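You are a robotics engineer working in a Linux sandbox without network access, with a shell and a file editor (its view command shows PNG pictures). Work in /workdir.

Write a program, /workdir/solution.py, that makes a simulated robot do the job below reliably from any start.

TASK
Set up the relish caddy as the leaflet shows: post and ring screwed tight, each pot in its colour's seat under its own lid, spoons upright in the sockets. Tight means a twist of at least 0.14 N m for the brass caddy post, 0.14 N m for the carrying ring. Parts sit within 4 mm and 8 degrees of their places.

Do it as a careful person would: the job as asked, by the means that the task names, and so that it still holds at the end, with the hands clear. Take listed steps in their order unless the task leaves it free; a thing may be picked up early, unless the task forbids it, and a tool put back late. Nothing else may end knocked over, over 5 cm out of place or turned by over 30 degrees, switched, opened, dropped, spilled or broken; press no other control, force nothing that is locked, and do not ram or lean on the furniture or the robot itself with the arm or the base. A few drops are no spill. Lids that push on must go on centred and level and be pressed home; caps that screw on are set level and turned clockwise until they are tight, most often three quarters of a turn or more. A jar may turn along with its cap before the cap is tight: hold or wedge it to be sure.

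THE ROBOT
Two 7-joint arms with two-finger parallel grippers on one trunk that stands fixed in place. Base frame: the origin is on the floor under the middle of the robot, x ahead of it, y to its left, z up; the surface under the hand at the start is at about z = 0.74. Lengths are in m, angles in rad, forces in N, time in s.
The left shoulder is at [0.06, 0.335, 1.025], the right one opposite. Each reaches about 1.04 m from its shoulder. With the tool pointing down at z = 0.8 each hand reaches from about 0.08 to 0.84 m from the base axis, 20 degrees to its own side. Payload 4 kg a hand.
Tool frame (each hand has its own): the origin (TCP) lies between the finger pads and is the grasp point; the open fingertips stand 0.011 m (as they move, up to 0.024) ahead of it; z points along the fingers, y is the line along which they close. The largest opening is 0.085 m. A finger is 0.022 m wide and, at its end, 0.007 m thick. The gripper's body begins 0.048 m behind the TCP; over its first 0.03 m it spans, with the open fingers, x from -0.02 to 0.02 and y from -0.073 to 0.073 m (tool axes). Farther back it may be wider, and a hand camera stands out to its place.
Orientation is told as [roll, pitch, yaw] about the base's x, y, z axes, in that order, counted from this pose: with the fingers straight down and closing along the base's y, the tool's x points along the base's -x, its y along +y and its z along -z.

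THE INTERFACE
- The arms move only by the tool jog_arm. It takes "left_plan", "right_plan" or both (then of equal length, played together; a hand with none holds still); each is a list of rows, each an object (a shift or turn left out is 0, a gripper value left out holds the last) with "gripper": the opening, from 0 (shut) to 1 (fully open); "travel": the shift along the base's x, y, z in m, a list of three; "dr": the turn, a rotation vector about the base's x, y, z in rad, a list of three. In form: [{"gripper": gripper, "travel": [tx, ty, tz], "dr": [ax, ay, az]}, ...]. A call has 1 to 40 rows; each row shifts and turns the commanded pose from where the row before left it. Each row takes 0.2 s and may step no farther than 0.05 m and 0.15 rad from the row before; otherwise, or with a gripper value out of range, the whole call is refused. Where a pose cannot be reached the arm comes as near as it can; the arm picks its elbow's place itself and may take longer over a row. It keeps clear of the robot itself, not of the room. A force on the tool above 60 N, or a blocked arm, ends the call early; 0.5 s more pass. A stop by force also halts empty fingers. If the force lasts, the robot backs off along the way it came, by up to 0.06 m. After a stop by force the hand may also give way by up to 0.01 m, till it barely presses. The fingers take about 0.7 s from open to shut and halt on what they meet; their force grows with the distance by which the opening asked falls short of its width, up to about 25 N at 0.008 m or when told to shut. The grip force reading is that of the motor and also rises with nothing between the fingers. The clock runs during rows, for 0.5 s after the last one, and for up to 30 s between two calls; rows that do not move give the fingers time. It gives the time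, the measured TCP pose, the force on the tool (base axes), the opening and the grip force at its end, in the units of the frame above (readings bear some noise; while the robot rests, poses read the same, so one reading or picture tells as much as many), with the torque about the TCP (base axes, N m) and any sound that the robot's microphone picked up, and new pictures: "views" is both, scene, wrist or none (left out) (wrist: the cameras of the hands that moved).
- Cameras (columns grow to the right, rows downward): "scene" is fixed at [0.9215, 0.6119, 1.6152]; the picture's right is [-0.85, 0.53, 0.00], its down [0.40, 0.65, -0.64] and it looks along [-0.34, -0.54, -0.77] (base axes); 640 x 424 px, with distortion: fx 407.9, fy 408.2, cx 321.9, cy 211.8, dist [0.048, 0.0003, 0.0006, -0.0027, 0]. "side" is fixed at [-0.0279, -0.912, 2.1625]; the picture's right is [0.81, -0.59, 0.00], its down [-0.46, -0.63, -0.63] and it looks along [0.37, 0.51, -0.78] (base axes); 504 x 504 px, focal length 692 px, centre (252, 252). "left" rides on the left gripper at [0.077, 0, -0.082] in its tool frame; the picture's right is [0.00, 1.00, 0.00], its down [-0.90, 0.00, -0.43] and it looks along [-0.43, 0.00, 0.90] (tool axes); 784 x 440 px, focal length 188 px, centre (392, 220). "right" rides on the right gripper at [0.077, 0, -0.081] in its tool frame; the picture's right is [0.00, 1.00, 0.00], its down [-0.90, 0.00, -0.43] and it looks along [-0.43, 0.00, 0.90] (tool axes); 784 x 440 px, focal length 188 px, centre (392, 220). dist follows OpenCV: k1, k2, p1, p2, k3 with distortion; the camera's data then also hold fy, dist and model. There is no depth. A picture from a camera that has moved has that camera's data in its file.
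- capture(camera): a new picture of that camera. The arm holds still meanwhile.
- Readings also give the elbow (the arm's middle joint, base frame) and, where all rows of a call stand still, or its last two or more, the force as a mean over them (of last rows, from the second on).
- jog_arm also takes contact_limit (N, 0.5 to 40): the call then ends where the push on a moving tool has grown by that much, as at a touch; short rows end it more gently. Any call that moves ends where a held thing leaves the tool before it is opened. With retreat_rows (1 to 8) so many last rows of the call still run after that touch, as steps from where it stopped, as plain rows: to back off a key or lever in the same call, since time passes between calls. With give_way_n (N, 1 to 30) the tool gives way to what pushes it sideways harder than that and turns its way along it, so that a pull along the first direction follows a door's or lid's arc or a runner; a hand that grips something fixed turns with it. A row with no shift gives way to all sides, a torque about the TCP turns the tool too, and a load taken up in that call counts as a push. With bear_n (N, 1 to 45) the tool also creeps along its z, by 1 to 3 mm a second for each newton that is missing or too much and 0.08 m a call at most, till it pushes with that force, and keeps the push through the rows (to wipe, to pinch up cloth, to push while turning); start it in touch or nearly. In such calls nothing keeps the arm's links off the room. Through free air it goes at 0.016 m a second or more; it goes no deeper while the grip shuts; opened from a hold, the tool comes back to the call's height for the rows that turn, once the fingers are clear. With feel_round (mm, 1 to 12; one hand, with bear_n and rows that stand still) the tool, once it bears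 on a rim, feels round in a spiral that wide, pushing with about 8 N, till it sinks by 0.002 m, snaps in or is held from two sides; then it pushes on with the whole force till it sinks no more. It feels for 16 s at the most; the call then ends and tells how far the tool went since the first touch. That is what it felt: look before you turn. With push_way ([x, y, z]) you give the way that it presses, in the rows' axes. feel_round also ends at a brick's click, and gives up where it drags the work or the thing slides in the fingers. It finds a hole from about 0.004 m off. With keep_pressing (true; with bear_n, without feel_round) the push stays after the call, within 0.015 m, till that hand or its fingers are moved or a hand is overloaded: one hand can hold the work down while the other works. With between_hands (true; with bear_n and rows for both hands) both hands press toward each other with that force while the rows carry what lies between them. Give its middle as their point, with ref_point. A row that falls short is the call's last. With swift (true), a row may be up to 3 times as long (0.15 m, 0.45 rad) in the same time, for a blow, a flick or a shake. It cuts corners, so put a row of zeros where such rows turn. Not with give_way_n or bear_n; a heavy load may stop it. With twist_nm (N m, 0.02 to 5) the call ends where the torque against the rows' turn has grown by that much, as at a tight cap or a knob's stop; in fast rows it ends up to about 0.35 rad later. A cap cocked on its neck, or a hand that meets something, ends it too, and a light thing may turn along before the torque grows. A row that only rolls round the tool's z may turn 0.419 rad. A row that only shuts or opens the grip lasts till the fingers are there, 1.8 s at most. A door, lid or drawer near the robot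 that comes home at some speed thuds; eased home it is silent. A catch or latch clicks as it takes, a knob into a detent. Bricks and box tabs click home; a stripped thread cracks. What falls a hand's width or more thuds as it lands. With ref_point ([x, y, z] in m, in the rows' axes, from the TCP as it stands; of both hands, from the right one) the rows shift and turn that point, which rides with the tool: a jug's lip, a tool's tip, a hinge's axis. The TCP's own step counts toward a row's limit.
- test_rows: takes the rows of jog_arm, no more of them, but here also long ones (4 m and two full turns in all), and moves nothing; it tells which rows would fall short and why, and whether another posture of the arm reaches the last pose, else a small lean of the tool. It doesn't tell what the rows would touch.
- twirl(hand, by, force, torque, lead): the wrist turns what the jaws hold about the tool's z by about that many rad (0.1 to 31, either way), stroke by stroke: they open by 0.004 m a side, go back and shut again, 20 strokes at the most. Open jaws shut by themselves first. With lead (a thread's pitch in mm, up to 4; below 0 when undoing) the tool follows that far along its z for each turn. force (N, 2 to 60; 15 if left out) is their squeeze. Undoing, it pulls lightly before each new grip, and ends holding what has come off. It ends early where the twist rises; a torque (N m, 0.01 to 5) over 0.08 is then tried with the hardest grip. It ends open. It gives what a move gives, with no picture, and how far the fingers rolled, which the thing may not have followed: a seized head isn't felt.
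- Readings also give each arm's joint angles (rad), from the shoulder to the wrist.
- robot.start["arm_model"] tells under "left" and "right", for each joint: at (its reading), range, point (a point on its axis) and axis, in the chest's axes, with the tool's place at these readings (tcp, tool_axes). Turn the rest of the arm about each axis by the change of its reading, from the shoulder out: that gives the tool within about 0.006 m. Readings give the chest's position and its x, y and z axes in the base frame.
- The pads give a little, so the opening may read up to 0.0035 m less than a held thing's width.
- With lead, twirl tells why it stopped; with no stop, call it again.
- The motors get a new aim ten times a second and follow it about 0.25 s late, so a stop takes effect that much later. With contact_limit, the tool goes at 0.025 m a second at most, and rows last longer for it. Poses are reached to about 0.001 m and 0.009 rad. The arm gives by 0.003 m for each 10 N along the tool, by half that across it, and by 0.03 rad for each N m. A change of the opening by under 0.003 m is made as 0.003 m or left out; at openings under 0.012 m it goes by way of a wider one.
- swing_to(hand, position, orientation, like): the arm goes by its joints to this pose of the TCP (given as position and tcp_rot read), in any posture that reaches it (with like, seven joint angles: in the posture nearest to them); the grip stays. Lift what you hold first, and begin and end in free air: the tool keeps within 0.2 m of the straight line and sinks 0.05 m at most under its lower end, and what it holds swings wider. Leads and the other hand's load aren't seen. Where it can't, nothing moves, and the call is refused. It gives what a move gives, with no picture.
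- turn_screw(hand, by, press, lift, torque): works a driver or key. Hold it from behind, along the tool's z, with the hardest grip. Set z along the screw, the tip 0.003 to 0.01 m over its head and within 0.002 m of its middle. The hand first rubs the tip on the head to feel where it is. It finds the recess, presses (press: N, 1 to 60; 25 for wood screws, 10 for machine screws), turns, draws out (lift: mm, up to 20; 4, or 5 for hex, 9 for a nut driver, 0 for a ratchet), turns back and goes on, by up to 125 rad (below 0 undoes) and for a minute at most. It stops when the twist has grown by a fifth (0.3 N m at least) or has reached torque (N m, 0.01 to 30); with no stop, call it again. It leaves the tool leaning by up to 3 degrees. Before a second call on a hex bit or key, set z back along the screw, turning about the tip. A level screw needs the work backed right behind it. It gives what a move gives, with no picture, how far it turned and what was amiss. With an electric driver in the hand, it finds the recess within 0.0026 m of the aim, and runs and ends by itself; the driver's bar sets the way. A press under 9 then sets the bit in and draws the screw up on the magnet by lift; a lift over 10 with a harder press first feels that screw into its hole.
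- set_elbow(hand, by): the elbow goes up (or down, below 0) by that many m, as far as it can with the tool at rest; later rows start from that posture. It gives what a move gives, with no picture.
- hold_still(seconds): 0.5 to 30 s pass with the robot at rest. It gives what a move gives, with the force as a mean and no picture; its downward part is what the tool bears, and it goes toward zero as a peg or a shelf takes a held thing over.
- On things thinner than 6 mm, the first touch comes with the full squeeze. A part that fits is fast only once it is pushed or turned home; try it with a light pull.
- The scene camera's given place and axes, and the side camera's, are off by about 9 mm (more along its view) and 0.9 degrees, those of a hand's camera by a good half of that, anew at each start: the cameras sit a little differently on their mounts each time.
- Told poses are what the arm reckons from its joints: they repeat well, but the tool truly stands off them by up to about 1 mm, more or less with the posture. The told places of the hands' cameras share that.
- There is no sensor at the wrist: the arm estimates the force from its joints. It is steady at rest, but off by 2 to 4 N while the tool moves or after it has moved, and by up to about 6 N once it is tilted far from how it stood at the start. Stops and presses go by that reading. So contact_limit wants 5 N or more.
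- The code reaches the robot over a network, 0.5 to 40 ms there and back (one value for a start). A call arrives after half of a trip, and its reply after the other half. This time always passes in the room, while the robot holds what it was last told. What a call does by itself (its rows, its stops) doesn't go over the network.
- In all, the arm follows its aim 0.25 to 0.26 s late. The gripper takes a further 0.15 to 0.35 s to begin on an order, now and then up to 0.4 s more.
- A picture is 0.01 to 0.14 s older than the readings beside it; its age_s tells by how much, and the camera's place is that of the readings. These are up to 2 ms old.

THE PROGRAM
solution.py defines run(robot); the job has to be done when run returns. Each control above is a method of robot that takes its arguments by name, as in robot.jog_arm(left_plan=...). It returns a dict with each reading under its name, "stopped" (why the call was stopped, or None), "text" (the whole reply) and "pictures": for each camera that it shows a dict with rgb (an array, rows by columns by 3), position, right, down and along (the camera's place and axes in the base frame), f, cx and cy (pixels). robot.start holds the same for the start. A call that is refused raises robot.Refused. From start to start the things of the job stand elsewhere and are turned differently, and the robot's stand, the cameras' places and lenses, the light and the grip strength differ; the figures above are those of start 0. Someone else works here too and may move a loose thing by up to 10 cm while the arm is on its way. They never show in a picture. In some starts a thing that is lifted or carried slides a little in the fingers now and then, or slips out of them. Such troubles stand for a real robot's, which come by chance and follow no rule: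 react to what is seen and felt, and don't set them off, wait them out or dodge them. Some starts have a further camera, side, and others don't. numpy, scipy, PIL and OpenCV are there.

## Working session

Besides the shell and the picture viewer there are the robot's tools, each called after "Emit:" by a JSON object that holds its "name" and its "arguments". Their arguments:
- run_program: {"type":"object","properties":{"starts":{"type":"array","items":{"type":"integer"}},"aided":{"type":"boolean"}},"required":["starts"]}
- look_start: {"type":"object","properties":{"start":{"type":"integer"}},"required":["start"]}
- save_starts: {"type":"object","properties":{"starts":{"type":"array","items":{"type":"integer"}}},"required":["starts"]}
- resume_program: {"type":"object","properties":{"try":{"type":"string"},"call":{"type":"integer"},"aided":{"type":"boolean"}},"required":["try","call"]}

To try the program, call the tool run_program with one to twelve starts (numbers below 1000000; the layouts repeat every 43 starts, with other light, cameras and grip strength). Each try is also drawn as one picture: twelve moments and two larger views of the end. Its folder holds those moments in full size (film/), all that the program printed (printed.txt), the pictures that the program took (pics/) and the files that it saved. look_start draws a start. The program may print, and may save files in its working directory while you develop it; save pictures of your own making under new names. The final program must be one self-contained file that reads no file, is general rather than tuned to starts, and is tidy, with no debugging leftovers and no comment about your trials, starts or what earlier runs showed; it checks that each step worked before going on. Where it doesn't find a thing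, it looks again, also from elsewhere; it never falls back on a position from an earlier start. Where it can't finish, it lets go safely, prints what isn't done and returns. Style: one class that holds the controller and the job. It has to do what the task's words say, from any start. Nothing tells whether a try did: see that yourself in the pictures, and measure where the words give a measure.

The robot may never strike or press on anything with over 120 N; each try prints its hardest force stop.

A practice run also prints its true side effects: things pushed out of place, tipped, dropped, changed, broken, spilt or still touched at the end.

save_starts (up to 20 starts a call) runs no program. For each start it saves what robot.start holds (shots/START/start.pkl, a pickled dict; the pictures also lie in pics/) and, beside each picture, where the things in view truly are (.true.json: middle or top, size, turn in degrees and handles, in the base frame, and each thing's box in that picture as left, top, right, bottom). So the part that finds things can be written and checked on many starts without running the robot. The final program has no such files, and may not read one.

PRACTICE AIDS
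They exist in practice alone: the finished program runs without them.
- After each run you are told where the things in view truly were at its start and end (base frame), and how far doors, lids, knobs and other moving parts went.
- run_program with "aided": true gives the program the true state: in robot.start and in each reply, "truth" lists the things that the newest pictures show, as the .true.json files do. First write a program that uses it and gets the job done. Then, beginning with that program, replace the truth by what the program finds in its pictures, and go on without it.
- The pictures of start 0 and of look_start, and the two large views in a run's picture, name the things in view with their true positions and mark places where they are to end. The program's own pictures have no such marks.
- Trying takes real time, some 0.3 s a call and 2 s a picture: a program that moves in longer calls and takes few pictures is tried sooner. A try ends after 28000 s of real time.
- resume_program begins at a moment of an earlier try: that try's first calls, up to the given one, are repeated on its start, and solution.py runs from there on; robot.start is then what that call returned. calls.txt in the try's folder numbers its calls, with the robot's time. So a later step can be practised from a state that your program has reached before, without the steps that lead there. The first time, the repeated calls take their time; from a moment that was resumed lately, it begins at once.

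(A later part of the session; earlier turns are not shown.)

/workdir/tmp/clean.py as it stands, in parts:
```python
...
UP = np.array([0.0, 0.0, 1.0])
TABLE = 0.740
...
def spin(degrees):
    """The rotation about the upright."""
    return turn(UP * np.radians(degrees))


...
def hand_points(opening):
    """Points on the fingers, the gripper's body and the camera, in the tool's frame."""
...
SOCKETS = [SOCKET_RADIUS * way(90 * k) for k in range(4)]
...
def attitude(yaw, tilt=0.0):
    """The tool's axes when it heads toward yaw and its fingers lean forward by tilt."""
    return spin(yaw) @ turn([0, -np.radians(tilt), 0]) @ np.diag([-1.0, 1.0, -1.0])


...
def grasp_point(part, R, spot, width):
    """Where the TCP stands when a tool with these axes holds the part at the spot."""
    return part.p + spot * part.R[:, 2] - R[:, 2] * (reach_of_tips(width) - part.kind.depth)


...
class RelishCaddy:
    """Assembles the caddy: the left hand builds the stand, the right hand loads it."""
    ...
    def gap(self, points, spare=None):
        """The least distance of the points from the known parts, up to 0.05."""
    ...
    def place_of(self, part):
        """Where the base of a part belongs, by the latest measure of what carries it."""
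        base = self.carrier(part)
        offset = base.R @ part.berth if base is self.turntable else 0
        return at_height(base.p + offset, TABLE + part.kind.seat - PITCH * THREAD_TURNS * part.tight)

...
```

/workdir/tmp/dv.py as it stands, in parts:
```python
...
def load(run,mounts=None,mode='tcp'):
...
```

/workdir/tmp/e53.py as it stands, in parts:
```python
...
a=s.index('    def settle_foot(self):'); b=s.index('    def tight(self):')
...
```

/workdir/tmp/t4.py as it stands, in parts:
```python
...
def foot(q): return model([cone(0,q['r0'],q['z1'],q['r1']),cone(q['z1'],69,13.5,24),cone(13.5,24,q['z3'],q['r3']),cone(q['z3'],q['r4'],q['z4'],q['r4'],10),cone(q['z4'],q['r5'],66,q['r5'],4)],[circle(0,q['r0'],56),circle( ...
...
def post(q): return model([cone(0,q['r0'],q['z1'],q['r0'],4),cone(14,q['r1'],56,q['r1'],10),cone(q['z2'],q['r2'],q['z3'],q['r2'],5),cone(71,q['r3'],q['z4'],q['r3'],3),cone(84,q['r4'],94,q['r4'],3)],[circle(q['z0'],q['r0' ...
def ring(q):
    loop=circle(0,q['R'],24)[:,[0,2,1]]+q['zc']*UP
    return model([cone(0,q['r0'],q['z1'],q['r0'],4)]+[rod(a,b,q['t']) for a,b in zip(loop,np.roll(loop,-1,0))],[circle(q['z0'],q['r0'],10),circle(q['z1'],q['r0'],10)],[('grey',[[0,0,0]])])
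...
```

```bash
cd /workdir; sed -n 164,518p tmp/vis.py
```

```text
                 [('grey', [[x, 0, z] for x in RACK_HOLES for z in (80, 88)])])


def tray_model(half, start, end, pieces=()):
    """A tray's rim, and what is fixed on the tray, as things to keep clear of."""
    corners = np.array([[-half, start, 0], [half, start, 0], [half, end, 0], [-half, end, 0], [-half, start, 0]])
    rim = [rod(a + z * UP, b + z * UP, 2, UP) for a, b in zip(corners, corners[1:]) for z in (0, 4, 8)]
    return model([*pieces, *rim], [circle(0, 1)], [])


# Seeing

def outline(shape, eye):
    """Points and tangents of the edges that an eye would see, all in the part's frame."""
    k = shape.marked
    local = np.einsum('nij,nj->ni', shape.inverse[k], eye - shape.origin[k])
    slope = shape.r1[k] - shape.r0[k]
    cosine = (shape.r0[k] + slope * local[:, 2]) / np.hypot(local[:, 0], local[:, 1]).clip(1e-6)
    seen = np.abs(cosine) < 0.95
    points, tangents = [shape.rim], [shape.rim_way]
    for side in (-1, 1):
        angle = np.arctan2(local[:, 1], local[:, 0]) + side * np.arccos(cosine.clip(-1, 1))
        out = np.c_[np.cos(angle), np.sin(angle), 0 * angle]
        point = out * (shape.r0[k] + slope * shape.share)[:, None] + np.outer(shape.share, UP)
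        points.append((np.einsum('nij,nj->ni', shape.frame[k], point) + shape.origin[k])[seen])
        tangents.append(np.einsum('nij,nj->ni', shape.frame[k], out * slope[:, None] + UP)[seen])
    tangents = np.vstack(tangents)
    return np.vstack(points), tangents / np.linalg.norm(tangents, axis=1, keepdims=True)


def hidden(points, eye, part):
    """Which points the part hides from the eye."""
    shape = part.shape
    start = np.einsum('nij,mnj->mni', shape.inverse, ((points - part.p) @ part.R)[:, None] - shape.origin)
    ray = np.einsum('nij,nj->ni', shape.inverse, (eye - part.p) @ part.R - shape.origin) - start
    skin = 2e-4 * np.linalg.norm(shape.inverse[:, 2], axis=1)
    ends = (np.stack([skin, 1 - skin])[:, None] - start[..., 2]) / (ray[..., 2] + 1e-12)
    first, last = ends.min(0).clip(0, 1), ends.max(0).clip(0, 1)
    nearest = -(start[..., :2] * ray[..., :2]).sum(2) / (ray[..., :2] ** 2).sum(2).clip(1e-12)
    inside = np.zeros(first.shape, bool)
    for t in (first, last, nearest.clip(first, last)):
        q = start + ray * t[..., None]
        inside |= np.hypot(q[..., 0], q[..., 1]) < shape.r0 + (shape.r1 - shape.r0) * q[..., 2] - 0.35
    return (inside & (first < last)).any(1)


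def finger_hulls(opening):
    """Corner points of convex pieces that enclose the fingers, in the tool's frame."""
    tip, half = reach_of_tips(opening), opening / 2
    levels = [(tip, 0.011, half, half + 0.007), (tip - 0.035, 0.012, half, half + 0.012),
              (tip - 0.045, 0.019, half - 0.002, half + 0.029), (-0.078, 0.020, 0.004, 0.058 + 0.35 * half)]
    return [np.array([[x, side * y, z] for z, wide, *faces in pair for x in (-wide, wide) for y in faces])
            for side in (-1, 1) for pair in zip(levels, levels[1:])]


def ramp(value, low, high):
    return np.clip((value - low) / (high - low), 0, 1)


def tint_maps(image):
    """Likelihood of each paint at each pixel; the green table top serves as the colour reference."""
    log = np.log(cv2.GaussianBlur(image, (0, 0), 0.9) + 3)
    chroma = log[..., [0, 2]] - log[..., 1:2]
    upper = chroma[:240:3, ::3].reshape(-1, 2)
    upper = upper[upper[:, 0] < -0.05]
    centre = np.array([-0.2, -0.17])
    for radius in (0.25, 0.12, 0.06, 0.06):
        near = upper[np.linalg.norm(upper - centre, axis=1) < radius]
        centre = np.median(near, 0) if len(near) > 500 else centre
    red, blue = np.moveaxis(chroma - centre - [0.22, 0.08], 2, 0)
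    hue, depth = np.degrees(np.arctan2(blue, red)), np.hypot(red, blue)

    def paint(middle, spread, least):
        return ramp(np.abs(hue - middle), spread + 15, spread) * ramp(depth, least, least + 0.15)

    return {'red': paint(-8, 17, 0.25), 'yellow': paint(-72, 15, 0.28), 'blue': paint(118, 30, 0.15),
            'green': paint(-128, 15, 0.27), 'grey': ramp(depth, 0.24, 0.12) * ramp(red, -0.16, -0.08)}


def edge_maps(image):
    """Strength of edges for each of eight directions of their normal."""
    dx, dy = (cv2.Scharr(image, -1, *order) / 32 for order in ((1, 0), (0, 1)))
    xx, xy, yy = (cv2.GaussianBlur((a * b).sum(2), (0, 0), 0.6) for a, b in ((dx, dx), (dx, dy), (dy, dy)))
    size = np.sqrt(xx + yy) + 1e-3
    strength = size ** 2 / (size ** 2 + 4.5 ** 2)
    for angle in np.arange(8) * np.pi / 8:
        c, s = float(np.cos(angle)), float(np.sin(angle))
        yield strength * ((c * c * xx + 2 * c * s * xy + s * s * yy) / size ** 2).clip(0, 1) ** 3


def camera(view):
    """Place and axes of a view's camera, with the present calibration of its mount."""
    return view.p + view.R @ view.mount.p, view.R @ view.mount.R


def project(view, points):
    eye, axes = camera(view)
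    q = (points - eye) @ axes
    return q[..., :2] / q[..., 2:].clip(0.01) * view.f + view.centre


def as_bytes(shares):
    return np.uint8(255.0 * np.asarray(shares))


def make_view(picture, tcp, mount):
    """Prepares a hand camera's picture, without the lowest rows, which show only the gripper."""
    image = cv2.GaussianBlur(picture['rgb'][:356].astype(np.float32), (0, 0), 0.6)
    axes = Rotation.from_matrix(np.c_[picture['right'], picture['down'], picture['along']]).as_matrix()
    edges = [as_bytes(strength) for strength in edge_maps(image)]
    return Record(
        p=tcp, R=axes @ MOUNT_AXES.T, mount=mount, f=picture['f'], centre=np.array([picture['cx'], picture['cy']]),
        image=image, shades=np.log(image + 8) @ np.float32(np.eye(3) - 0.2),
        tints={name: as_bytes(tint) for name, tint in tint_maps(image).items()}, edges=np.array(edges),
        soft_edges=np.array([cv2.GaussianBlur(cv2.dilate(e, np.ones((3, 3))), (0, 0), 0.8) for e in edges]),
        blind=np.pad(np.zeros(np.subtract(image.shape[:2], 8), bool), 4, constant_values=True))


def blank_out_fingers(view, p, R, opening, margin):
    """Marks as blind the pixels that a hand at this pose covers."""
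    mask = np.zeros(view.blind.shape, np.uint8)
    eye, axes = camera(view)
    for hull in finger_hulls(opening):
        corners = p + hull @ R.T
        if ((corners - eye) @ axes[:, 2]).max() > 0.01:
            cv2.fillConvexPoly(mask, cv2.convexHull(np.int32(np.round(project(view, corners)))), 1)
    view.blind |= cv2.dilate(mask, np.ones((margin, margin), np.uint8)) > 0


def cells(view, pixels):
    """Row and column of the pixels; those outside the picture fall on its blind border."""
    rows, columns = view.blind.shape
    return (pixels[..., 1] + 0.5).astype(int).clip(0, rows - 1), (pixels[..., 0] + 0.5).astype(int).clip(0, columns - 1)


def uncovered(view, points, part, others):
    """Which points of a part are not hidden by any other part."""
    eye, keep = camera(view)[0], np.ones(len(points), bool)
    for other in others:
        if other is not part:
            keep[keep] = ~hidden(points[keep], eye, other)
    return keep


def visible_edges(view, part, others=()):
    """The part's edge points that should show: in its own frame, as pixels, and their normals."""
    eye = camera(view)[0]
    local, tangents = outline(part.shape, (eye - part.p) @ part.R)
    points = part.p + local @ part.R.T
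    keep = ~hidden(points, eye, part) & uncovered(view, points, part, others)
    pixels = project(view, points[keep])
    along = project(view, points[keep] + 1e-4 * tangents[keep] @ part.R.T) - pixels
    along /= np.linalg.norm(along, axis=1, keepdims=True).clip(1e-9)
    return local[keep], pixels, np.c_[along[:, 1], -along[:, 0]]


def direction_bins(normals):
    return np.round(np.arctan2(normals[:, 1], normals[:, 0]) * 8 / np.pi).astype(int) % 8


def nearest_edges(view, pixels, normals, width):
    """Offset along each normal to the likeliest edge within width pixels, and that edge's contrast."""
    steps = np.arange(-width - 1, width + 1.01, 0.25)
    line = pixels[:, None] + normals[:, None] * steps[:, None]
    profile = sum(cv2.remap(view.image, np.float32(line + side * normals[:, None, ::-1] * [-1, 1]), None,
                            cv2.INTER_CUBIC, borderMode=cv2.BORDER_REPLICATE) for side in (-0.7, 0, 0.7)) / 3
    slope, steps = np.linalg.norm(profile[:, 4:] - profile[:, :-4], axis=2), steps[2:-2]
    peak = (slope[:, 1:-1] >= slope[:, 2:]) & (slope[:, 1:-1] > slope[:, :-2])
    merit = peak * np.sqrt(slope[:, 1:-1]) * np.exp(-(steps[1:-1] / width) ** 2)
    best = merit.argmax(1) + 1
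    before, top, after = (slope[np.arange(len(best)), best + k] for k in (-1, 0, 1))
    offset = steps[best] + 0.125 * (before - after) / np.minimum(before - 2 * top + after, -1e-6)
    return np.where(peak.any(1), offset, 0), top * peak.any(1)


def edge_equations(view, part, seed, others, width, axes, pivot):
    """Misfit of the edges found near the seed's, with its change by the part's and the mount's pose."""
    local, pixels, normals = visible_edges(view, seed, others)
    shown = ~view.blind[cells(view, pixels)]
    if not shown.any():
        return np.zeros(0), np.zeros(0), np.zeros((0, 6)), np.zeros((0, 6))
    local, pixels, normals = local[shown], pixels[shown], normals[shown]
    offset, contrast = nearest_edges(view, pixels, normals, width)
    points = part.p + local @ part.R.T
    misfit = ((project(view, points) - pixels) * normals).sum(1) - offset
    eye, frame = camera(view)
    q = (points - eye) @ frame
    slope = np.c_[normals, -(normals * q[:, :2]).sum(1) / q[:, 2]] * view.f / q[:, 2:] @ frame.T
    return (misfit, ramp(contrast, 3, 15), np.c_[slope @ axes, np.cross(points - pivot, slope) @ axes],
            -np.c_[slope @ view.R, np.cross(points - eye, slope) @ view.R])


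def fit(parts, views, slack, others=(), widths=(4, 3, 2, 1.5, 1.5), about=None, mount_slack=(0,) * 6, seeds=None):
    """Moves the parts, and the camera's mount if it has slack, till their edges lie on those seen.

    slack is the expected error along and round the base's axes, or those of the pose `about`.
    seeds holds, for each view, copies of the parts as they appear in that view alone.
    """
    sigma = np.r_[np.tile(slack, len(parts)), mount_slack]
    total = np.zeros(len(sigma))
    mount = views[0].mount
    axes = about[1] if about else np.eye(3)
    for width in widths:
        misfits, weights, slopes = [], [], []
        for v, view in enumerate(views):
            for k, part in enumerate(parts):
                seed = seeds[v][k] if seeds else part
                if seed is None:
                    continue
                misfit, weight, by_part, by_mount = edge_equations(
                    view, part, seed, () if seeds else others, width, axes, about[0] if about else part.p)
                slope = np.zeros((len(misfit), len(sigma)))
                slope[:, 6 * k:6 * k + 6], slope[:, -6:] = by_part, by_mount
                misfits.append(misfit), weights.append(weight), slopes.append(slope * sigma)
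        misfit, weight, slope = np.concatenate(misfits), np.concatenate(weights), np.vstack(slopes)
        step = np.zeros(len(sigma))
        for scale in ((30, 3, 1, 0.5) if seeds else (width, width / 3, width / 5, width / 5)):
            trust = weight / (1 + ((misfit + slope @ step) / scale) ** 2)
            step = -np.linalg.solve(slope.T * trust @ slope + np.eye(len(sigma)), slope.T @ (trust * misfit) + total)
        total, seeds = total + step, None
        moves = (step * sigma).reshape(-1, 2, 3)
        for part, (shift, twist) in zip(parts, moves):
            pivot, rotation = about[0] if about else part.p, turn(axes @ twist)
            part.p, part.R = pivot + rotation @ (part.p - pivot) + axes @ shift, rotation @ part.R
        mount.p, mount.R = mount.p + moves[-1, 0], turn(moves[-1, 1]) @ mount.R


def sections(shape, heights):
    """For each height on a part, a row that is one at the section that it lies in."""
    return np.eye(len(shape.cuts) + 1)[np.digitize(heights, shape.cuts)]


def relief_score(view, part, shifts, others):
    """How well the weakest section of a grey part stands out from both its flanks, and the share of it in view."""
    heights, radii = part.shape.profile.T
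    spine = part.p + np.outer(heights, part.R[:, 2])
    side = np.cross(part.R[:, 2], spine - camera(view)[0])
    offsets = np.c_[-radii - 0.003, -0.45 * radii, 0.45 * radii, radii + 0.003] / np.linalg.norm(side, axis=1)[:, None]
    where = cells(view, project(view, spine[:, None] + side[:, None] * offsets[..., None] + shifts[:, None, None]))
    shades, member = view.shades[where], sections(part.shape, heights)
    contrast = np.linalg.norm(shades[:, :, ::3] - shades[:, :, 1:3], axis=3).min(2)
    grey = view.tints['grey'][where] / 255
    relief = np.maximum(ramp(contrast, 0.04, 0.14), 1 - grey[:, :, ::3].max(2)) * grey[:, :, 1:3].mean(2)
    shown = ~view.blind[where].any(2) & uncovered(view, spine, part, others)
    return ramp((((relief * shown) @ member + 0.3) / (shown @ member + 0.5)).min(1), 0.2, 0.9), shown.mean(1)


def tint_score(view, part, shifts, others=()):
    """How well the part's colours show for each shift of it, and the share of its spots in view."""
    if part.shape.profile is not None:
        return relief_score(view, part, shifts, others)
    score, count, total = np.zeros(len(shifts)), np.zeros(len(shifts)), 0
    for name, spots in part.shape.tints:
        points = part.p + spots @ part.R.T
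        where = cells(view, project(view, points + shifts[:, None]))
        shown = ~view.blind[where] & uncovered(view, points, part, others)
        score += (view.tints[name][where] * shown).sum(1) / 255
        count += shown.sum(1)
        total += len(spots)
    return (score + 0.4) / (count + 0.5), count / total


def rough_score(views, part, shifts, cover):
    """A tolerant measure of how well edges and colours agree with the views, for each shift of the part."""
    score, weight = np.zeros((2, len(shifts), len(part.shape.cuts) + 1))
    for view in views:
        local, _, normals = visible_edges(view, part, cover)
        if not len(local):
            continue
        every = slice(None, None, len(local) // 100 + 1)
        where = cells(view, project(view, part.p + local[every] @ part.R.T + shifts[:, None]))
        shown, member = ~view.blind[where], sections(part.shape, local[every, 2])
        member /= member.sum(0).clip(1)
        strength = (view.soft_edges[(direction_bins(normals[every]), *where)] * shown) @ member / 255
        score += strength * (0.3 + tint_score(view, part, shifts)[0][:, None])
        weight += shown @ member
    return (score / (weight + 0.3)).min(1)


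def support(views, part, others=()):
    """How much of the part's edges and colours the views confirm, and the largest share of it in view."""
    found, tried = np.zeros((2, len(part.shape.cuts) + 1))
    tints, shares = [], []
    for view in views:
        local, pixels, normals = visible_edges(view, part, others)
        shown = ~view.blind[cells(view, pixels)]
        if shown.sum() < 8:
            continue
        member = sections(part.shape, local[shown, 2]) / len(visible_edges(view, part)[0])
        pixels, normals = pixels[shown], normals[shown]
        offset, _ = nearest_edges(view, pixels, normals, 1.5)
        strength = view.edges[(direction_bins(normals), *cells(view, pixels + normals * offset[:, None]))]
        found += strength * ramp(np.abs(offset), 1.6, 0.6) @ member / 255
        tried += member.sum(0)
        tints.append(tint_score(view, part, np.zeros((1, 3)), others)[0][0])
        shares.append(member.sum())
    edges = (found / tried.clip(0.06 * len(part.shape.cuts) + 1e-6)).min()
    tint, most = np.dot(tints, shares) / max(sum(shares), 1e-6), max(shares, default=0.0)
    return Record(edges=edges, tint=tint, share=most, merit=edges * ramp(tint, -0.1, 0.7) * ramp(most, 0.05, 0.3))


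def lowest(part):
    """The height of the part's lowest point."""
    return part.p[2] + (part.shape.skin @ part.R[2]).min()


def lattice(half, step, first=(1, 0, 0), second=(0, 1, 0)):
    """Shifts on a square grid in the plane of two directions."""
    ticks = np.arange(-round(half / step), round(half / step) + 1) * step
    return (ticks[:, None, None] * np.array(first) + ticks[:, None] * np.array(second)).reshape(-1, 3)


def candidates(shape, views, poses, shifts, count, cover, taken):
    """The likeliest distinct poses of a part, among the given poses with each of the shifts.

    cover holds the parts that may hide some of it, taken the places at which other parts stand.
    """
    found = []
    for p, R in poses:
        part = Record(shape=shape, p=p, R=R)
        tints, shares = np.array([tint_score(view, part, shifts[::3]) for view in views]).transpose(1, 0, 2)
        if ((tints * shares).sum(0) / shares.sum(0).clip(0.3)).max() > 0.3 or len(poses) == 1:
            score = rough_score(views, part, shifts, cover)
            for place in taken:
                score[np.linalg.norm(p + shifts - place, axis=1) < 0.015] = 0
            found.append((score.max(), p + shifts[score.argmax()], R))
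    chosen = []
    for _, p, R in sorted(found, key=lambda entry: -entry[0]):
        if len(chosen) < count and all(np.linalg.norm(p - c.p) > 0.006 or np.abs(R - c.R).max() > 0.2 for c in chosen):
            chosen.append(Record(shape=shape, p=p, R=R))
    return chosen


# Room and reach

def distance(points, part):
    """The least distance from the points to the part."""
    shape = part.shape
    q = np.einsum('nij,mnj->mni', shape.inverse, ((points - part.p) @ part.R)[:, None] - shape.origin)
    radial = 1e-3 * (np.hypot(q[..., 0], q[..., 1]) - shape.r0 - (shape.r1 - shape.r0) * q[..., 2].clip(0, 1))
    axial = np.maximum(-q[..., 2], q[..., 2] - 1) * np.linalg.norm(shape.frame[:, :, 2], axis=1)
    return (np.hypot(radial.clip(0), axial.clip(0)) + np.maximum(radial, axial).clip(None, 0)).min()


def hand_points(opening):
    """Points on the fingers, the gripper's body and the camera, in the tool's frame."""
    points = []
    for hull in finger_hulls(opening):
        corners = hull.reshape(2, 2, 2, 3)
        corners = np.concatenate([corners, corners.mean(1, keepdims=True)], 1)
        points += [(corners[0] + t * (corners[1] - corners[0])).reshape(-1, 3) for t in np.linspace(0, 1, 5)]
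    points += [circle(z, 0.045, 12) for z in (-0.085, -0.12, -0.16)]
    points += [MOUNT_PLACE + [x, y, z] for x in (-0.02, 0.015) for y in (-0.025, 0, 0.025) for z in (-0.025, 0.005)]
    points.append([[x, y, -0.048] for x in (-0.02, 0.02) for y in (-0.02, 0, 0.02)])
    return np.vstack(points)
```

```bash
cd /workdir; ls pics | head -40; ls runs/037_start79/pics | grep png | tail -12; python3 - <<'E'
import cv2,numpy as np,glob
fs=sorted(glob.glob('/workdir/runs/037_start79/pics/*.png'))[-4:]
ims=[cv2.imread(f)[:356] for f in fs]
print(fs)
cv2.imwrite('/workdir/tmp/end79.png',np.vstack([np.hstack(ims[:2]),np.hstack(ims[2:])]))
E
ls runs | head -30
```

```text
573_left.png
582_right.png
584_right.png
587_right.png
593_left.png
594_right.png
600_right.png
602_left.png
605_right.png
608_left.png
610_left.png
612_left.png
['/workdir/runs/037_start79/pics/605_right.png', '/workdir/runs/037_start79/pics/608_left.png', '/workdir/runs/037_start79/pics/610_left.png', '/workdir/runs/037_start79/pics/612_left.png']
004_start0
005_start0
006_start0
007_start0
008_start0
009_start0
010_start0
011_start0
012_start103
012_start118
012_start138
012_start175
012_start49
012_start58
013_start0
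014_start1
014_start17
014_start32
014_start6
015_start15
015_start2
015_start20
015_start23
015_start27
015_start30
015_start35
015_start9
016_start2
016_start20
016_start27
```

View /workdir/tmp/end79.png

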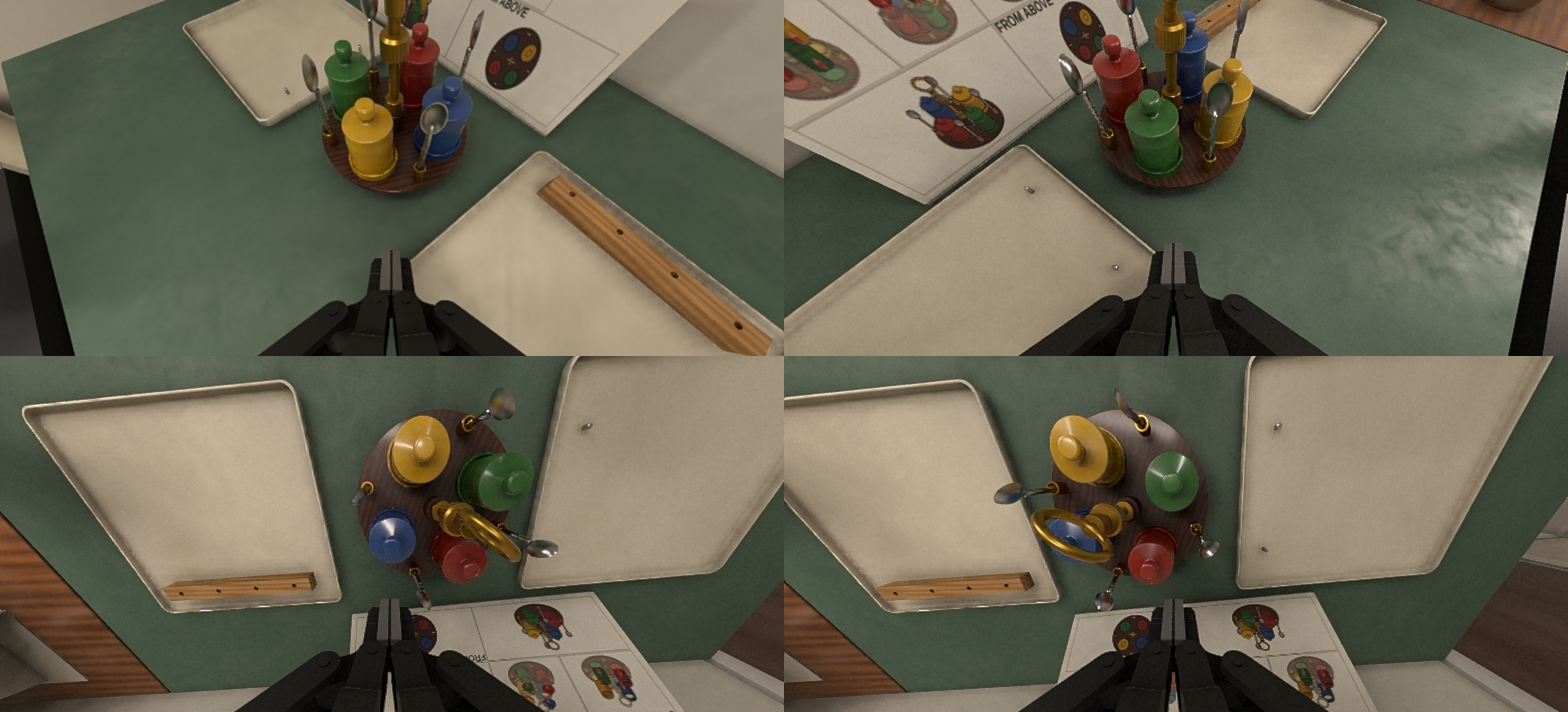

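```bash
cd /workdir; python3 - <<'E'
import cv2,numpy as np,glob,json
# rectify the leaflet out of pictures that show it large
best=[]
for run in ['037_start79','037_start75','037_start78']:
    for f in sorted(glob.glob('runs/%s/pics/*_left.png'%run))+sorted(glob.glob('runs/%s/pics/*_right.png'%run)):
        im=cv2.imread(f)[:356].astype(int)
        w=((im.max(2)-im.min(2)<28)&(im.min(2)>130)).sum()
        best.append((w,f))
best.sort(reverse=True)
fs=[f for _,f in best[:40:5]]
print(fs)
ims=[cv2.imread(f)[:356] for f in fs]
cv2.imwrite('tmp/a.png',np.vstack([np.hstack(ims[i:i+2]) for i in range(0,8,2)]))
E
python3 -c "
import json;print(json.load(open('/workdir/runs/037_start79/pics/608_left.json')))"
```

```text
['runs/037_start75/pics/077_left.png', 'runs/037_start78/pics/124_left.png', 'runs/037_start78/pics/430_left.png', 'runs/037_start75/pics/031_left.png', 'runs/037_start75/pics/159_left.png', 'runs/037_start75/pics/165_left.png', 'runs/037_start75/pics/143_right.png', 'runs/037_start78/pics/360_left.png']
{'position': [0.4841, 0.2924, 0.9637], 'right': [-0.7668, -0.6419, 0.0051], 'down': [-0.6075, 0.7229, -0.3292], 'along': [0.2076, -0.2556, -0.9443], 'f': 188.4, 'cx': 392.0, 'cy': 220.0, 'age_s': 0.129}
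```

View /workdir/tmp/a.png

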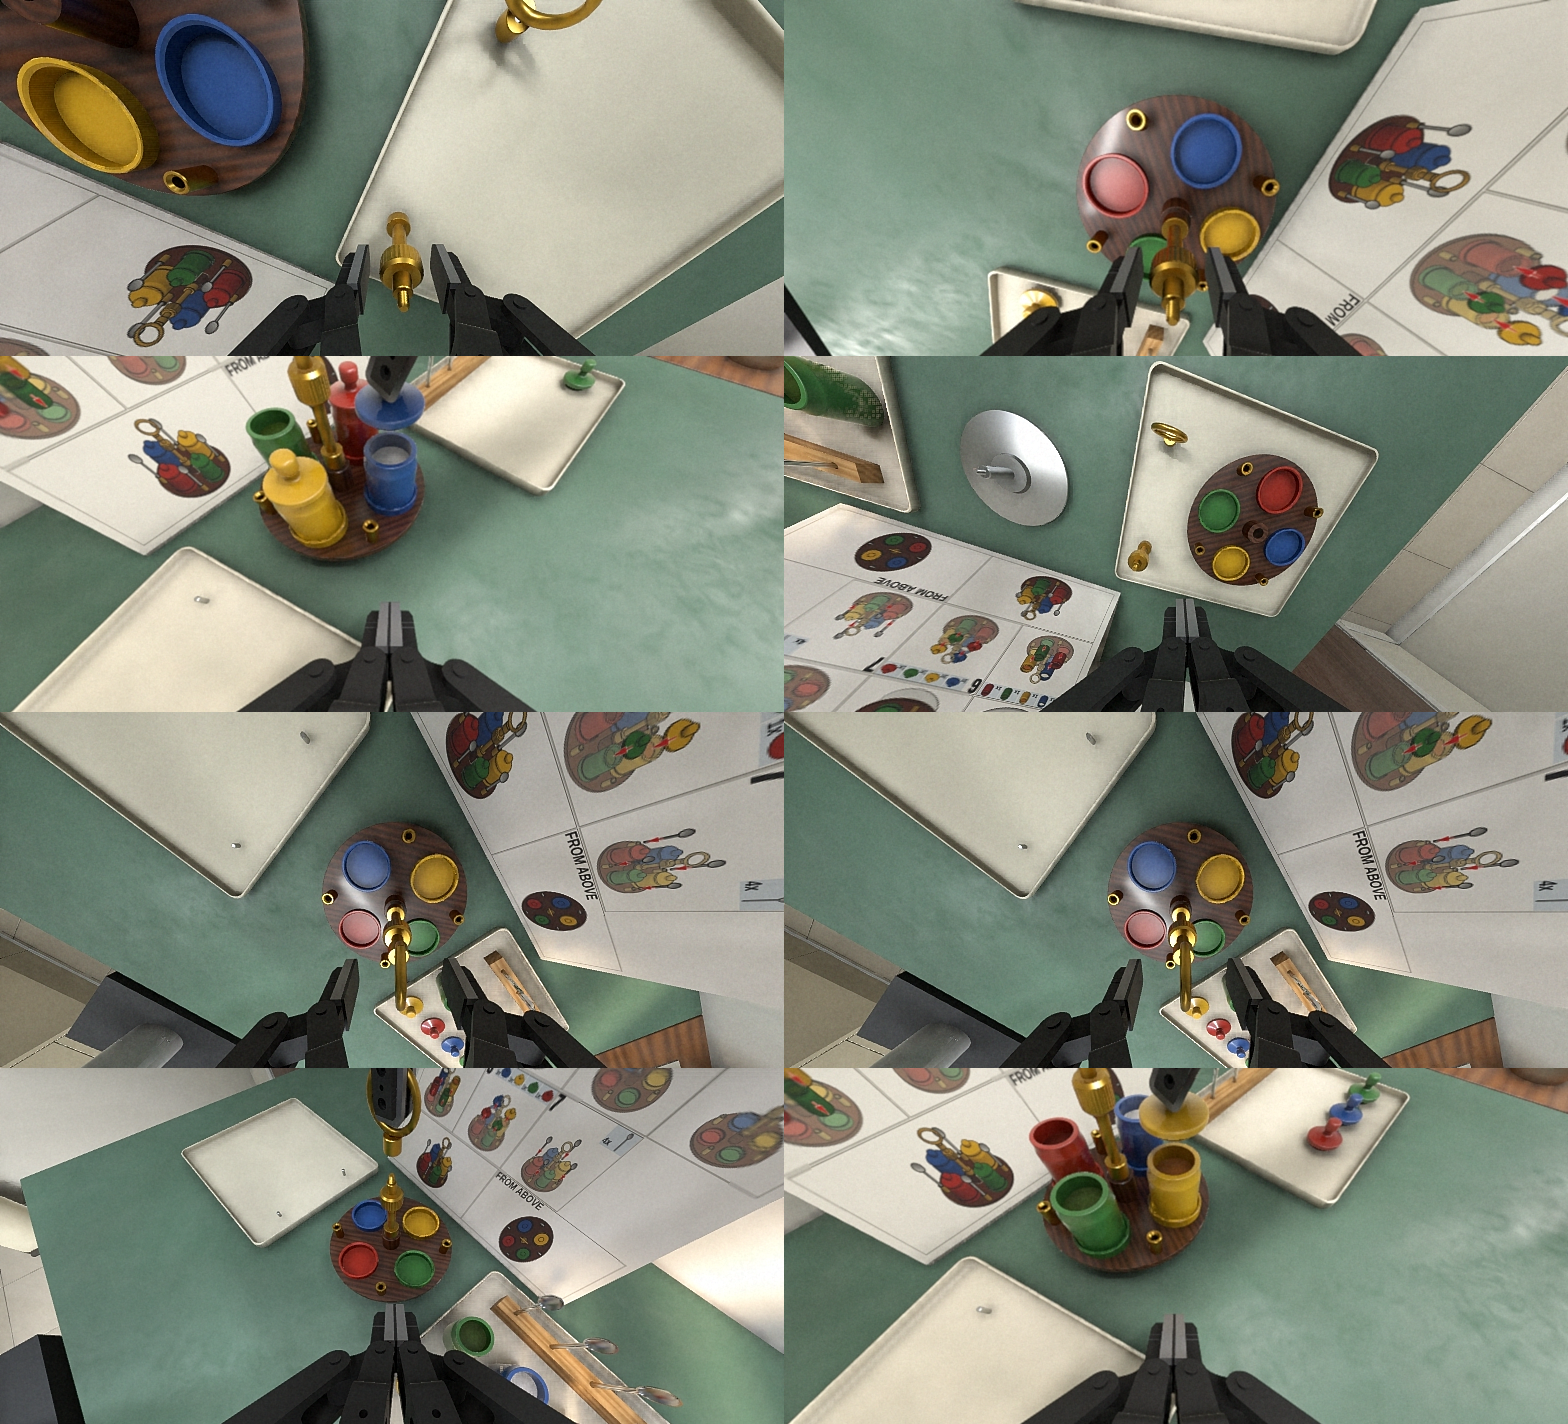

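```bash
cd /workdir; cat tmp/dw.py | head -60; cat > tmp/s1.py <<'E'
import pickle,sys,glob,numpy as np
w=lambda a:np.array([np.cos(np.radians(a)),np.sin(np.radians(a))])
def shots(run):
    f=open('/workdir/runs/%s/shots.pkl'%run,'rb')
    while True:
        try: yield pickle.load(f)
        except EOFError: return
allo=[]
for run in sys.argv[1:]:
    print(run); prev=None
    for s in shots(run):
        T=s['truth'] or []
        tt=[t for t in T if t['name']=='caddy turntable']
        if not tt: continue
        c=np.array(tt[0]['centre'][:2]);h=tt[0]['yaw']; row={}
        for t in T:
            if t['name']=='relish spoon' and abs(t['centre'][2]-.817)<.002:
                d=[(np.linalg.norm(np.array(t['centre'][:2])-c-.084*w(h+a))*1e3,a) for a in (0,90,180,270)]
                o,a=min(d)
                if o<8: row[a]=(t['tilt'],round(o,1),int((t['yaw']-h+180)%360-180)); allo.append((t['tilt'],o))
        key={a:r[0] for a,r in row.items()}
        if row and key!=prev: print('  ',s['n'],dict(sorted(row.items()))); prev=key
a=np.array(allo)
for t in np.unique(a[:,0]): o=a[a[:,0]==t,1]; print(t,len(o),o.mean().round(2),o.std().round(2),o.max().round(1))
E
python3 tmp/s1.py 028_start54 028_start56 028_start57 | cut -c1-150 | tail -70
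```

```text
import sys,pickle; sys.path.insert(0,'/workdir/tmp')
from clean import *
from dv import draw,sheet
import time
import dv,clean
for k in('visible_edges','cells'): setattr(dv,k,getattr(clean,k))
class FR: 
    start={'left_position':[0,0,0],'right_position':[0,0,0],'left_tcp_rot':[0,0,0],'right_tcp_rot':[0,0,0]}
TRUE = {'foot': 'caddy foot', 'turntable': 'caddy turntable', 'post': 'brass caddy post', 'ring': 'carrying ring'}
def tname(n): return TRUE.get(n) or ('relish spoon' if 'spoon' in n else n.replace(' pot', ' relish pot').replace(' lid', ' pot lid'))
def shots(run):
    f=open(f'/workdir/runs/{run}/shots.pkl','rb'); out=[]
    try:
        while True:
            x=pickle.load(f); out+=x if isinstance(x,list) else [x]
    except Exception: return {s['n']:s for s in out}
def scene(s):
    job=RelishCaddy(FR); pic=dict(s['pic']); pic['rgb']=cv2.imdecode(pic['rgb'],1)
    v=make_view(pic,s['tcp'],Record(**s['mount'])); blank_out_fingers(v,v.p,v.R,s['opening'],v.mount.margin); v.rgb=pic['rgb'][:356]; v.truth=s['truth']
    for p,(n,q,R,m) in zip(job.parts,s['parts']):
        p.p,p.R,p.mounted=q,R,m
        if p.kind is SPOON and q is not None and q[2]>0.75: p.shape=spoon_model()
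    if job.rack.p is not None: job.rack.shape=tray_model(153.5, 42, -236, rack_pieces())
    for p,b in zip(job.parts,s.get('berths',())): p.berth=b
    for h,L in s.get('loads',{}).items():
        if L:
            job.load[h]=Record(part=byname(job,L[0]),p=L[1],R=L[2])
            if h!=s['hand']: blank_out_fingers(v,*s['poses'][h],3)
    if 'poses' in s: job.pose=lambda h:s['poses'][h][:2]; job.opening=lambda h:s['poses'][h][2]
    return job,v
def err(v,part,m=None):
    m=m or part; T=[t for t in v.truth if t['name']==tname(part.name)]
    if not T: return None
    c=m.p+m.R[:,2]*part.kind.top/2; t=min(T,key=lambda t:np.linalg.norm(c-t['centre']))
    return np.round(np.r_[(c-t['centre'])*1000,wrap(bearing(m.R[:,0])-t['yaw'],part.kind.period or 360)*bool(part.kind.period)],1)
def byname(job,n): return [p for p in job.parts if p.name==n][0]
028_start54
   426 {0: (3, np.float64(3.7), 64)}
   437 {0: (5, np.float64(3.4), 57)}
   453 {0: (5, np.float64(2.9), 56), 270: (3, np.float64(2.2), -23)}
   464 {0: (5, np.float64(2.9), 56), 270: (4, np.float64(2.7), -18)}
   482 {0: (5, np.float64(3.9), 56), 180: (0, np.float64(0.7), -113), 270: (4, np.float64(2.9), -17)}
   493 {0: (5, np.float64(2.9), 56), 180: (4, np.float64(2.5), -121), 270: (4, np.float64(1.9), -15)}
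   510 {0: (5, np.float64(2.9), 56), 90: (0, np.float64(1.4), 157), 180: (4, np.float64(2.5), -121), 270: (5, np.float64(1.9), -15)}
028_start56
   434 {0: (0, np.float64(0.3), 64)}
   445 {0: (4, np.float64(2.7), 56)}
   461 {0: (4, np.float64(1.7), 57), 270: (0, np.float64(1.4), -23)}
   472 {0: (4, np.float64(2.4), 57), 270: (4, np.float64(2.3), -23)}
   489 {0: (5, np.float64(3.1), 56), 180: (0, np.float64(0.5), -113), 270: (4, np.float64(2.7), -24)}
   500 {0: (4, np.float64(2.4), 57), 180: (4, np.float64(2.9), -113), 270: (4, np.float64(2.5), -26)}
   519 {0: (4, np.float64(3.1), 56), 90: (0, np.float64(1.6), 157), 180: (4, np.float64(3.5), -114), 270: (4, np.float64(3.7), -27)}
028_start57
   429 {0: (4, np.float64(2.1), 64)}
   457 {0: (4, np.float64(3.5), 57), 270: (3, np.float64(1.7), -24)}
   468 {0: (5, np.float64(2.2), 56), 270: (4, np.float64(2.9), -22)}
   485 {0: (4, np.float64(4.0), 57), 180: (0, np.float64(1.0), -113), 270: (4, np.float64(2.9), -21)}
   496 {0: (4, np.float64(4.0), 56), 180: (5, np.float64(3.6), -123), 270: (4, np.float64(2.6), -27)}
   513 {0: (5, np.float64(4.0), 57), 90: (0, np.float64(1.0), 157), 180: (5, np.float64(3.6), -123), 270: (5, np.float64(3.1), -27)}
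0.0 28 1.11 0.39 1.6
3.0 6 2.56 0.85 3.7
4.0 103 2.84 0.56 4.0
5.0 61 3.07 0.61 4.0
```

```bash
cd /workdir; cat > tmp/s2.py <<'E'
import sys; sys.path.insert(0,'/workdir/tmp')
from clean import *
class R0: start={h+k:v for h in ('left','right') for k,v in (('_position',[.5,0,1]),('_tcp_rot',[0,0,0]),('_opening',.08))}
j=RelishCaddy(R0)
c=np.array([.62,.13,TABLE])
j.foot.p=c; j.turntable.p=c+.02*UP; j.post.p=c+.056*UP; j.ring.p=c+.141*UP
for p,l in zip(j.pots,j.lids): p.p=j.place_of(p); l.p=j.place_of(l)
for s,b in zip(j.spoons,SOCKETS): s.berth=b; s.p=j.place_of(s)
s=j.spoons[2]  # faces heading 0
for ringyaw in (0,90):
  j.ring.R=spin(ringyaw)
  for tilt,spot in ((40,46),(40,58),(50,46),(30,46)):
    for o in (0.014,0.034):
        out=[]
        for e in range(0,121,15):
            R=attitude(e,tilt); p=grasp_point(s,R,spot*1e-3,.006)
            pts=p+hand_points(o)@R.T
            out.append('%d:%.0f'%(e,1e3*j.gap(pts,s)))
        print(ringyaw,tilt,spot,o,' '.join(out))
E
python3 tmp/s2.py
```

```text
0 40 46 0.014 0:11 15:11 30:11 45:11 60:7 75:2 90:-4 105:1 120:3
0 40 46 0.034 0:10 15:8 30:8 45:9 60:3 75:-1 90:-2 105:1 120:1
0 40 58 0.014 0:15 15:16 30:19 45:19 60:16 75:8 90:-2 105:6 120:4
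0 40 58 0.034 0:10 15:8 30:9 45:10 60:6 75:1 90:-2 105:8 120:-0
0 50 46 0.014 0:11 15:11 30:11 45:11 60:8 75:-0 90:-1 105:-1 120:-2
0 50 46 0.034 0:11 15:8 30:9 45:9 60:3 75:-2 90:-1 105:-1 120:-2
0 30 46 0.014 0:12 15:12 30:12 45:12 60:10 75:7 90:1 105:6 120:2
0 30 46 0.034 0:9 15:7 30:8 45:8 60:4 75:-1 90:-1 105:6 120:3
90 40 46 0.014 0:11 15:11 30:11 45:11 60:7 75:2 90:-4 105:1 120:3
90 40 46 0.034 0:10 15:8 30:8 45:9 60:3 75:-1 90:-2 105:1 120:1
90 40 58 0.014 0:15 15:16 30:19 45:19 60:16 75:8 90:-2 105:6 120:6
90 40 58 0.034 0:10 15:8 30:9 45:10 60:6 75:1 90:-2 105:8 120:5
90 50 46 0.014 0:11 15:11 30:11 45:11 60:8 75:-0 90:-1 105:-1 120:-2
90 50 46 0.034 0:11 15:8 30:9 45:9 60:3 75:-2 90:-1 105:-1 120:-2
90 30 46 0.014 0:12 15:12 30:12 45:12 60:10 75:7 90:1 105:6 120:6
90 30 46 0.034 0:9 15:7 30:8 45:8 60:4 75:-1 90:-1 105:6 120:3
```

```bash
cd /workdir; cat > tmp/seq.py <<'E'
"""Compact call sequence of clean runs, diffed against a plain one."""
import sys,glob,os,difflib
def seq(run):
    pics=sorted(os.path.basename(f) for f in glob.glob('/workdir/runs/%s/pics/*.png'%run) if not os.path.basename(f).startswith('000'))
    calls=[l.split() for l in open('/workdir/runs/%s/calls.txt'%run)]
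    caps=[c for c in calls if c[3]=='capture']; assert len(caps)==len(pics),(len(caps),len(pics))
    out=[];k=0
    for c in calls:
        if c[3]=='capture': out.append((pics[k][4].upper(),c[0],c[1],pics[k])); k+=1
        elif c[3]!='jog_arm': out.append((c[3][0],c[0],c[1],''))
    return out,calls
if __name__=='__main__':
    base,_=seq(sys.argv[1]); b=''.join(x[0] for x in base); print(b)
    for run in sys.argv[2:]:
        s,calls=seq(run); a=''.join(x[0] for x in s); print(run,len(calls))
        for op,i1,i2,j1,j2 in difflib.SequenceMatcher(None,b,a,autojunk=False).get_opcodes():
            if op!='equal': print('   ',op,b[i1:i2],'->',a[j1:j2],'at call',s[min(j1,len(s)-1)][1:],)
E
python3 tmp/seq.py 037_start73 $(cd runs; ls -d 037_*)
```

```text
RRRRRRRRLLLLLLLLLLRLLRLLLRLLLLLLtLRLLRLLLLLLLLtLRRRRRLRRLRRRRRLRRLRRRRLRRLRRRRRLRRLRRRLRRLRRRRRLRRLRRRRLRRLRRRRRLRRLRRLRRLRRRLRRLRRRLRRLRRRLRRLRLLL
037_start72 581
    insert  -> s at call ('2', '17.0', '')
    insert  -> LLLLLLL at call ('22', '72.5', '030_left.png')
    insert  -> RRRRRRR at call ('222', '531.4', '258_right.png')
037_start73 535
037_start74 571
    insert  -> LLLLLLLLLLLL at call ('20', '53.6', '026_left.png')
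    insert  -> LR at call ('138', '310.6', '165_left.png')
037_start75 537
    insert  -> s at call ('2', '18.8', '')
037_start76 543
    insert  -> LR at call ('228', '528.8', '264_left.png')
    insert  -> R at call ('370', '747.5', '413_right.png')
037_start77 535
037_start78 561
    insert  -> LLLL at call ('20', '55.9', '027_left.png')
    insert  -> LR at call ('542', '1021.5', '593_left.png')
037_start79 563
    insert  -> tL at call ('75', '168.4', '')
    insert  -> tL at call ('170', '443.9', '')
    insert  -> RL at call ('232', '544.1', '270_right.png')
037_start80 566
    insert  -> RRRRRRR at call ('286', '618.0', '326_right.png')
    insert  -> RR at call ('317', '664.9', '359_right.png')
037_start82 561
    insert  -> RL at call ('180', '450.6', '214_right.png')
    insert  -> LR at call ('542', '1007.2', '591_left.png')
```

```bash
cd /workdir; cp solution.py tmp/final_037.py; cp tmp/job.py tmp/job_v37.py; cp tmp/vis.py tmp/vis_v37.py
cat > solution.py <<'E'
def show(tag, r):
    T = {t['name']: t for t in r.get('truth') or []}
    print(tag, [(n.split()[-1], T[n]['centre'][2], T[n]['yaw']) for n in ('caddy foot', 'brass caddy post', 'carrying ring') if n in T])
def words(r):
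    print('  ', ' | '.join(l for l in r['text'].split('\n') if l and not l.startswith(('left_', 'right_', 'chest', 'time_s')))[:300])
def run(robot):
    words(robot.start)
    show('before', robot.capture(camera='left'))
    r = robot.twirl(hand='left', by=0.8, force=40, torque=0.15, lead=1.0); words(r)
    show('after 0.15', robot.capture(camera='left'))
E
```

```text
(no output)
```

Emit:
{"name": "resume_program", "arguments": {"try": "037_start79", "call": 170, "aided": true}}

```text
start 79: the program ran to its end; ended at 456 s after 3 calls; force stops 0; side effects: none; picture: runs/038_start79/film.png
truly, at the start (base frame, m): caddy foot middle [0.618, 0.136, 0.773], turned 72.0 degrees; caddy turntable middle [0.62, 0.47, 0.761], turned -54.0 degrees; red relish pot middle [0.632, -0.205, 0.771], turned -91.0 degrees; red pot lid middle [0.543, -0.128, 0.759], turned -91.0 degrees; green relish pot middle [0.633, -0.053, 0.771], turned -91.0 degrees; green pot lid middle [0.541, -0.28, 0.759], turned -91.0 degrees; yellow relish pot middle [0.631, -0.281, 0.771], turned -91.0 degrees; yellow pot lid middle [0.543, -0.052, 0.759], turned -91.0 degrees; blue relish pot middle [0.633, -0.129, 0.771], turned -91.0 degrees; blue pot lid middle [0.542, -0.204, 0.759], turned -91.0 degrees; relish spoon middle [0.715, -0.078, 0.793], turned -91.0 degrees; relish spoon middle [0.715, -0.138, 0.793], turned -91.0 degrees; relish spoon middle [0.714, -0.198, 0.793], turned -91.0 degrees; relish spoon middle [0.714, -0.258, 0.793], turned -91.0 degrees; brass caddy post middle [0.697, 0.321, 0.791], turned -89.0 degrees; carrying ring middle [0.547, 0.319, 0.771], turned -89.0 degrees
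truly, at the end (base frame, m): caddy foot middle [0.619, 0.136, 0.773], turned 65.0 degrees; caddy turntable middle [0.619, 0.136, 0.777], turned -54.0 degrees; red relish pot middle [0.632, -0.205, 0.771], turned -91.0 degrees; red pot lid middle [0.543, -0.128, 0.759], turned -91.0 degrees; green relish pot middle [0.633, -0.053, 0.771], turned -91.0 degrees; green pot lid middle [0.541, -0.28, 0.759], turned -91.0 degrees; yellow relish pot middle [0.631, -0.281, 0.771], turned -91.0 degrees; yellow pot lid middle [0.543, -0.052, 0.759], turned -91.0 degrees; blue relish pot middle [0.633, -0.129, 0.771], turned -91.0 degrees; blue pot lid middle [0.542, -0.204, 0.759], turned -91.0 degrees; relish spoon middle [0.715, -0.078, 0.793], turned -91.0 degrees; relish spoon middle [0.715, -0.138, 0.793], turned -91.0 degrees; relish spoon middle [0.714, -0.198, 0.793], turned -91.0 degrees; relish spoon middle [0.714, -0.258, 0.793], turned -91.0 degrees; brass caddy post middle [0.619, 0.136, 0.843], turned 165.0 degrees; carrying ring middle [0.619, 0.136, 0.909], turned -134.0 degrees
   fingers rolled: 0.035 | strokes: 2 | stopped: the twist at the wrist rose to the torque asked for
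before [('foot', 0.773, 69.0), ('post', 0.843, 167.0), ('ring', 0.909, -133.0)]
   fingers rolled: 0.017 | strokes: 2 | stopped: the twist at the wrist rose to the torque asked for
after 0.15 [('foot', 0.773, 65.0), ('post', 0.843, 165.0), ('ring', 0.909, -134.0)]
```

```bash
cd /workdir; cp tmp/final_037.py solution.py
```

```text
(no output)
```

```bash
cd /workdir; cat > solution.py <<'E'
import numpy as np
def yaws(r):
    T = {t['name']: t for t in r.get('truth') or []}
    return [int(T[n]['yaw']) if n in T else None for n in ('caddy foot', 'brass caddy post', 'carrying ring')]
def run(robot):
    r = robot.hold_still(seconds=1); print('open', r['left_torque'][2], np.degrees(r['left_tcp_rot'][2]).round(1), r['left_opening'], yaws(robot.capture(camera='left')))
    zero = []
    for k in range(8):
        r = robot.jog_arm(left_plan=[{'dr': [0, 0, 0.01 * (-1) ** k]}]); zero.append(r['left_torque'][2])
    print('free', zero)
    r = robot.jog_arm(left_plan=[{'gripper': 0}, {}, {}, {}])
    print('shut', r['left_torque'][2], np.degrees(r['left_tcp_rot'][2]).round(1), r['left_opening'], yaws(robot.capture(camera='left')))
    for way, n in ((1, 22), (-1, 44)):
        print('way', way)
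        for k in range(n):
            r = robot.jog_arm(left_plan=[{'dr': [0, 0, 0.0175 * way]}, {}, {}])
            print('%.1f T%.2f o%.1f' % (np.degrees(r['left_tcp_rot'][2]), r['left_torque'][2], 1e3 * r['left_opening']), *(yaws(robot.capture(camera='left')) if k % 2 else []), end=' | ')
        print()
E
```

```text
(no output)
```

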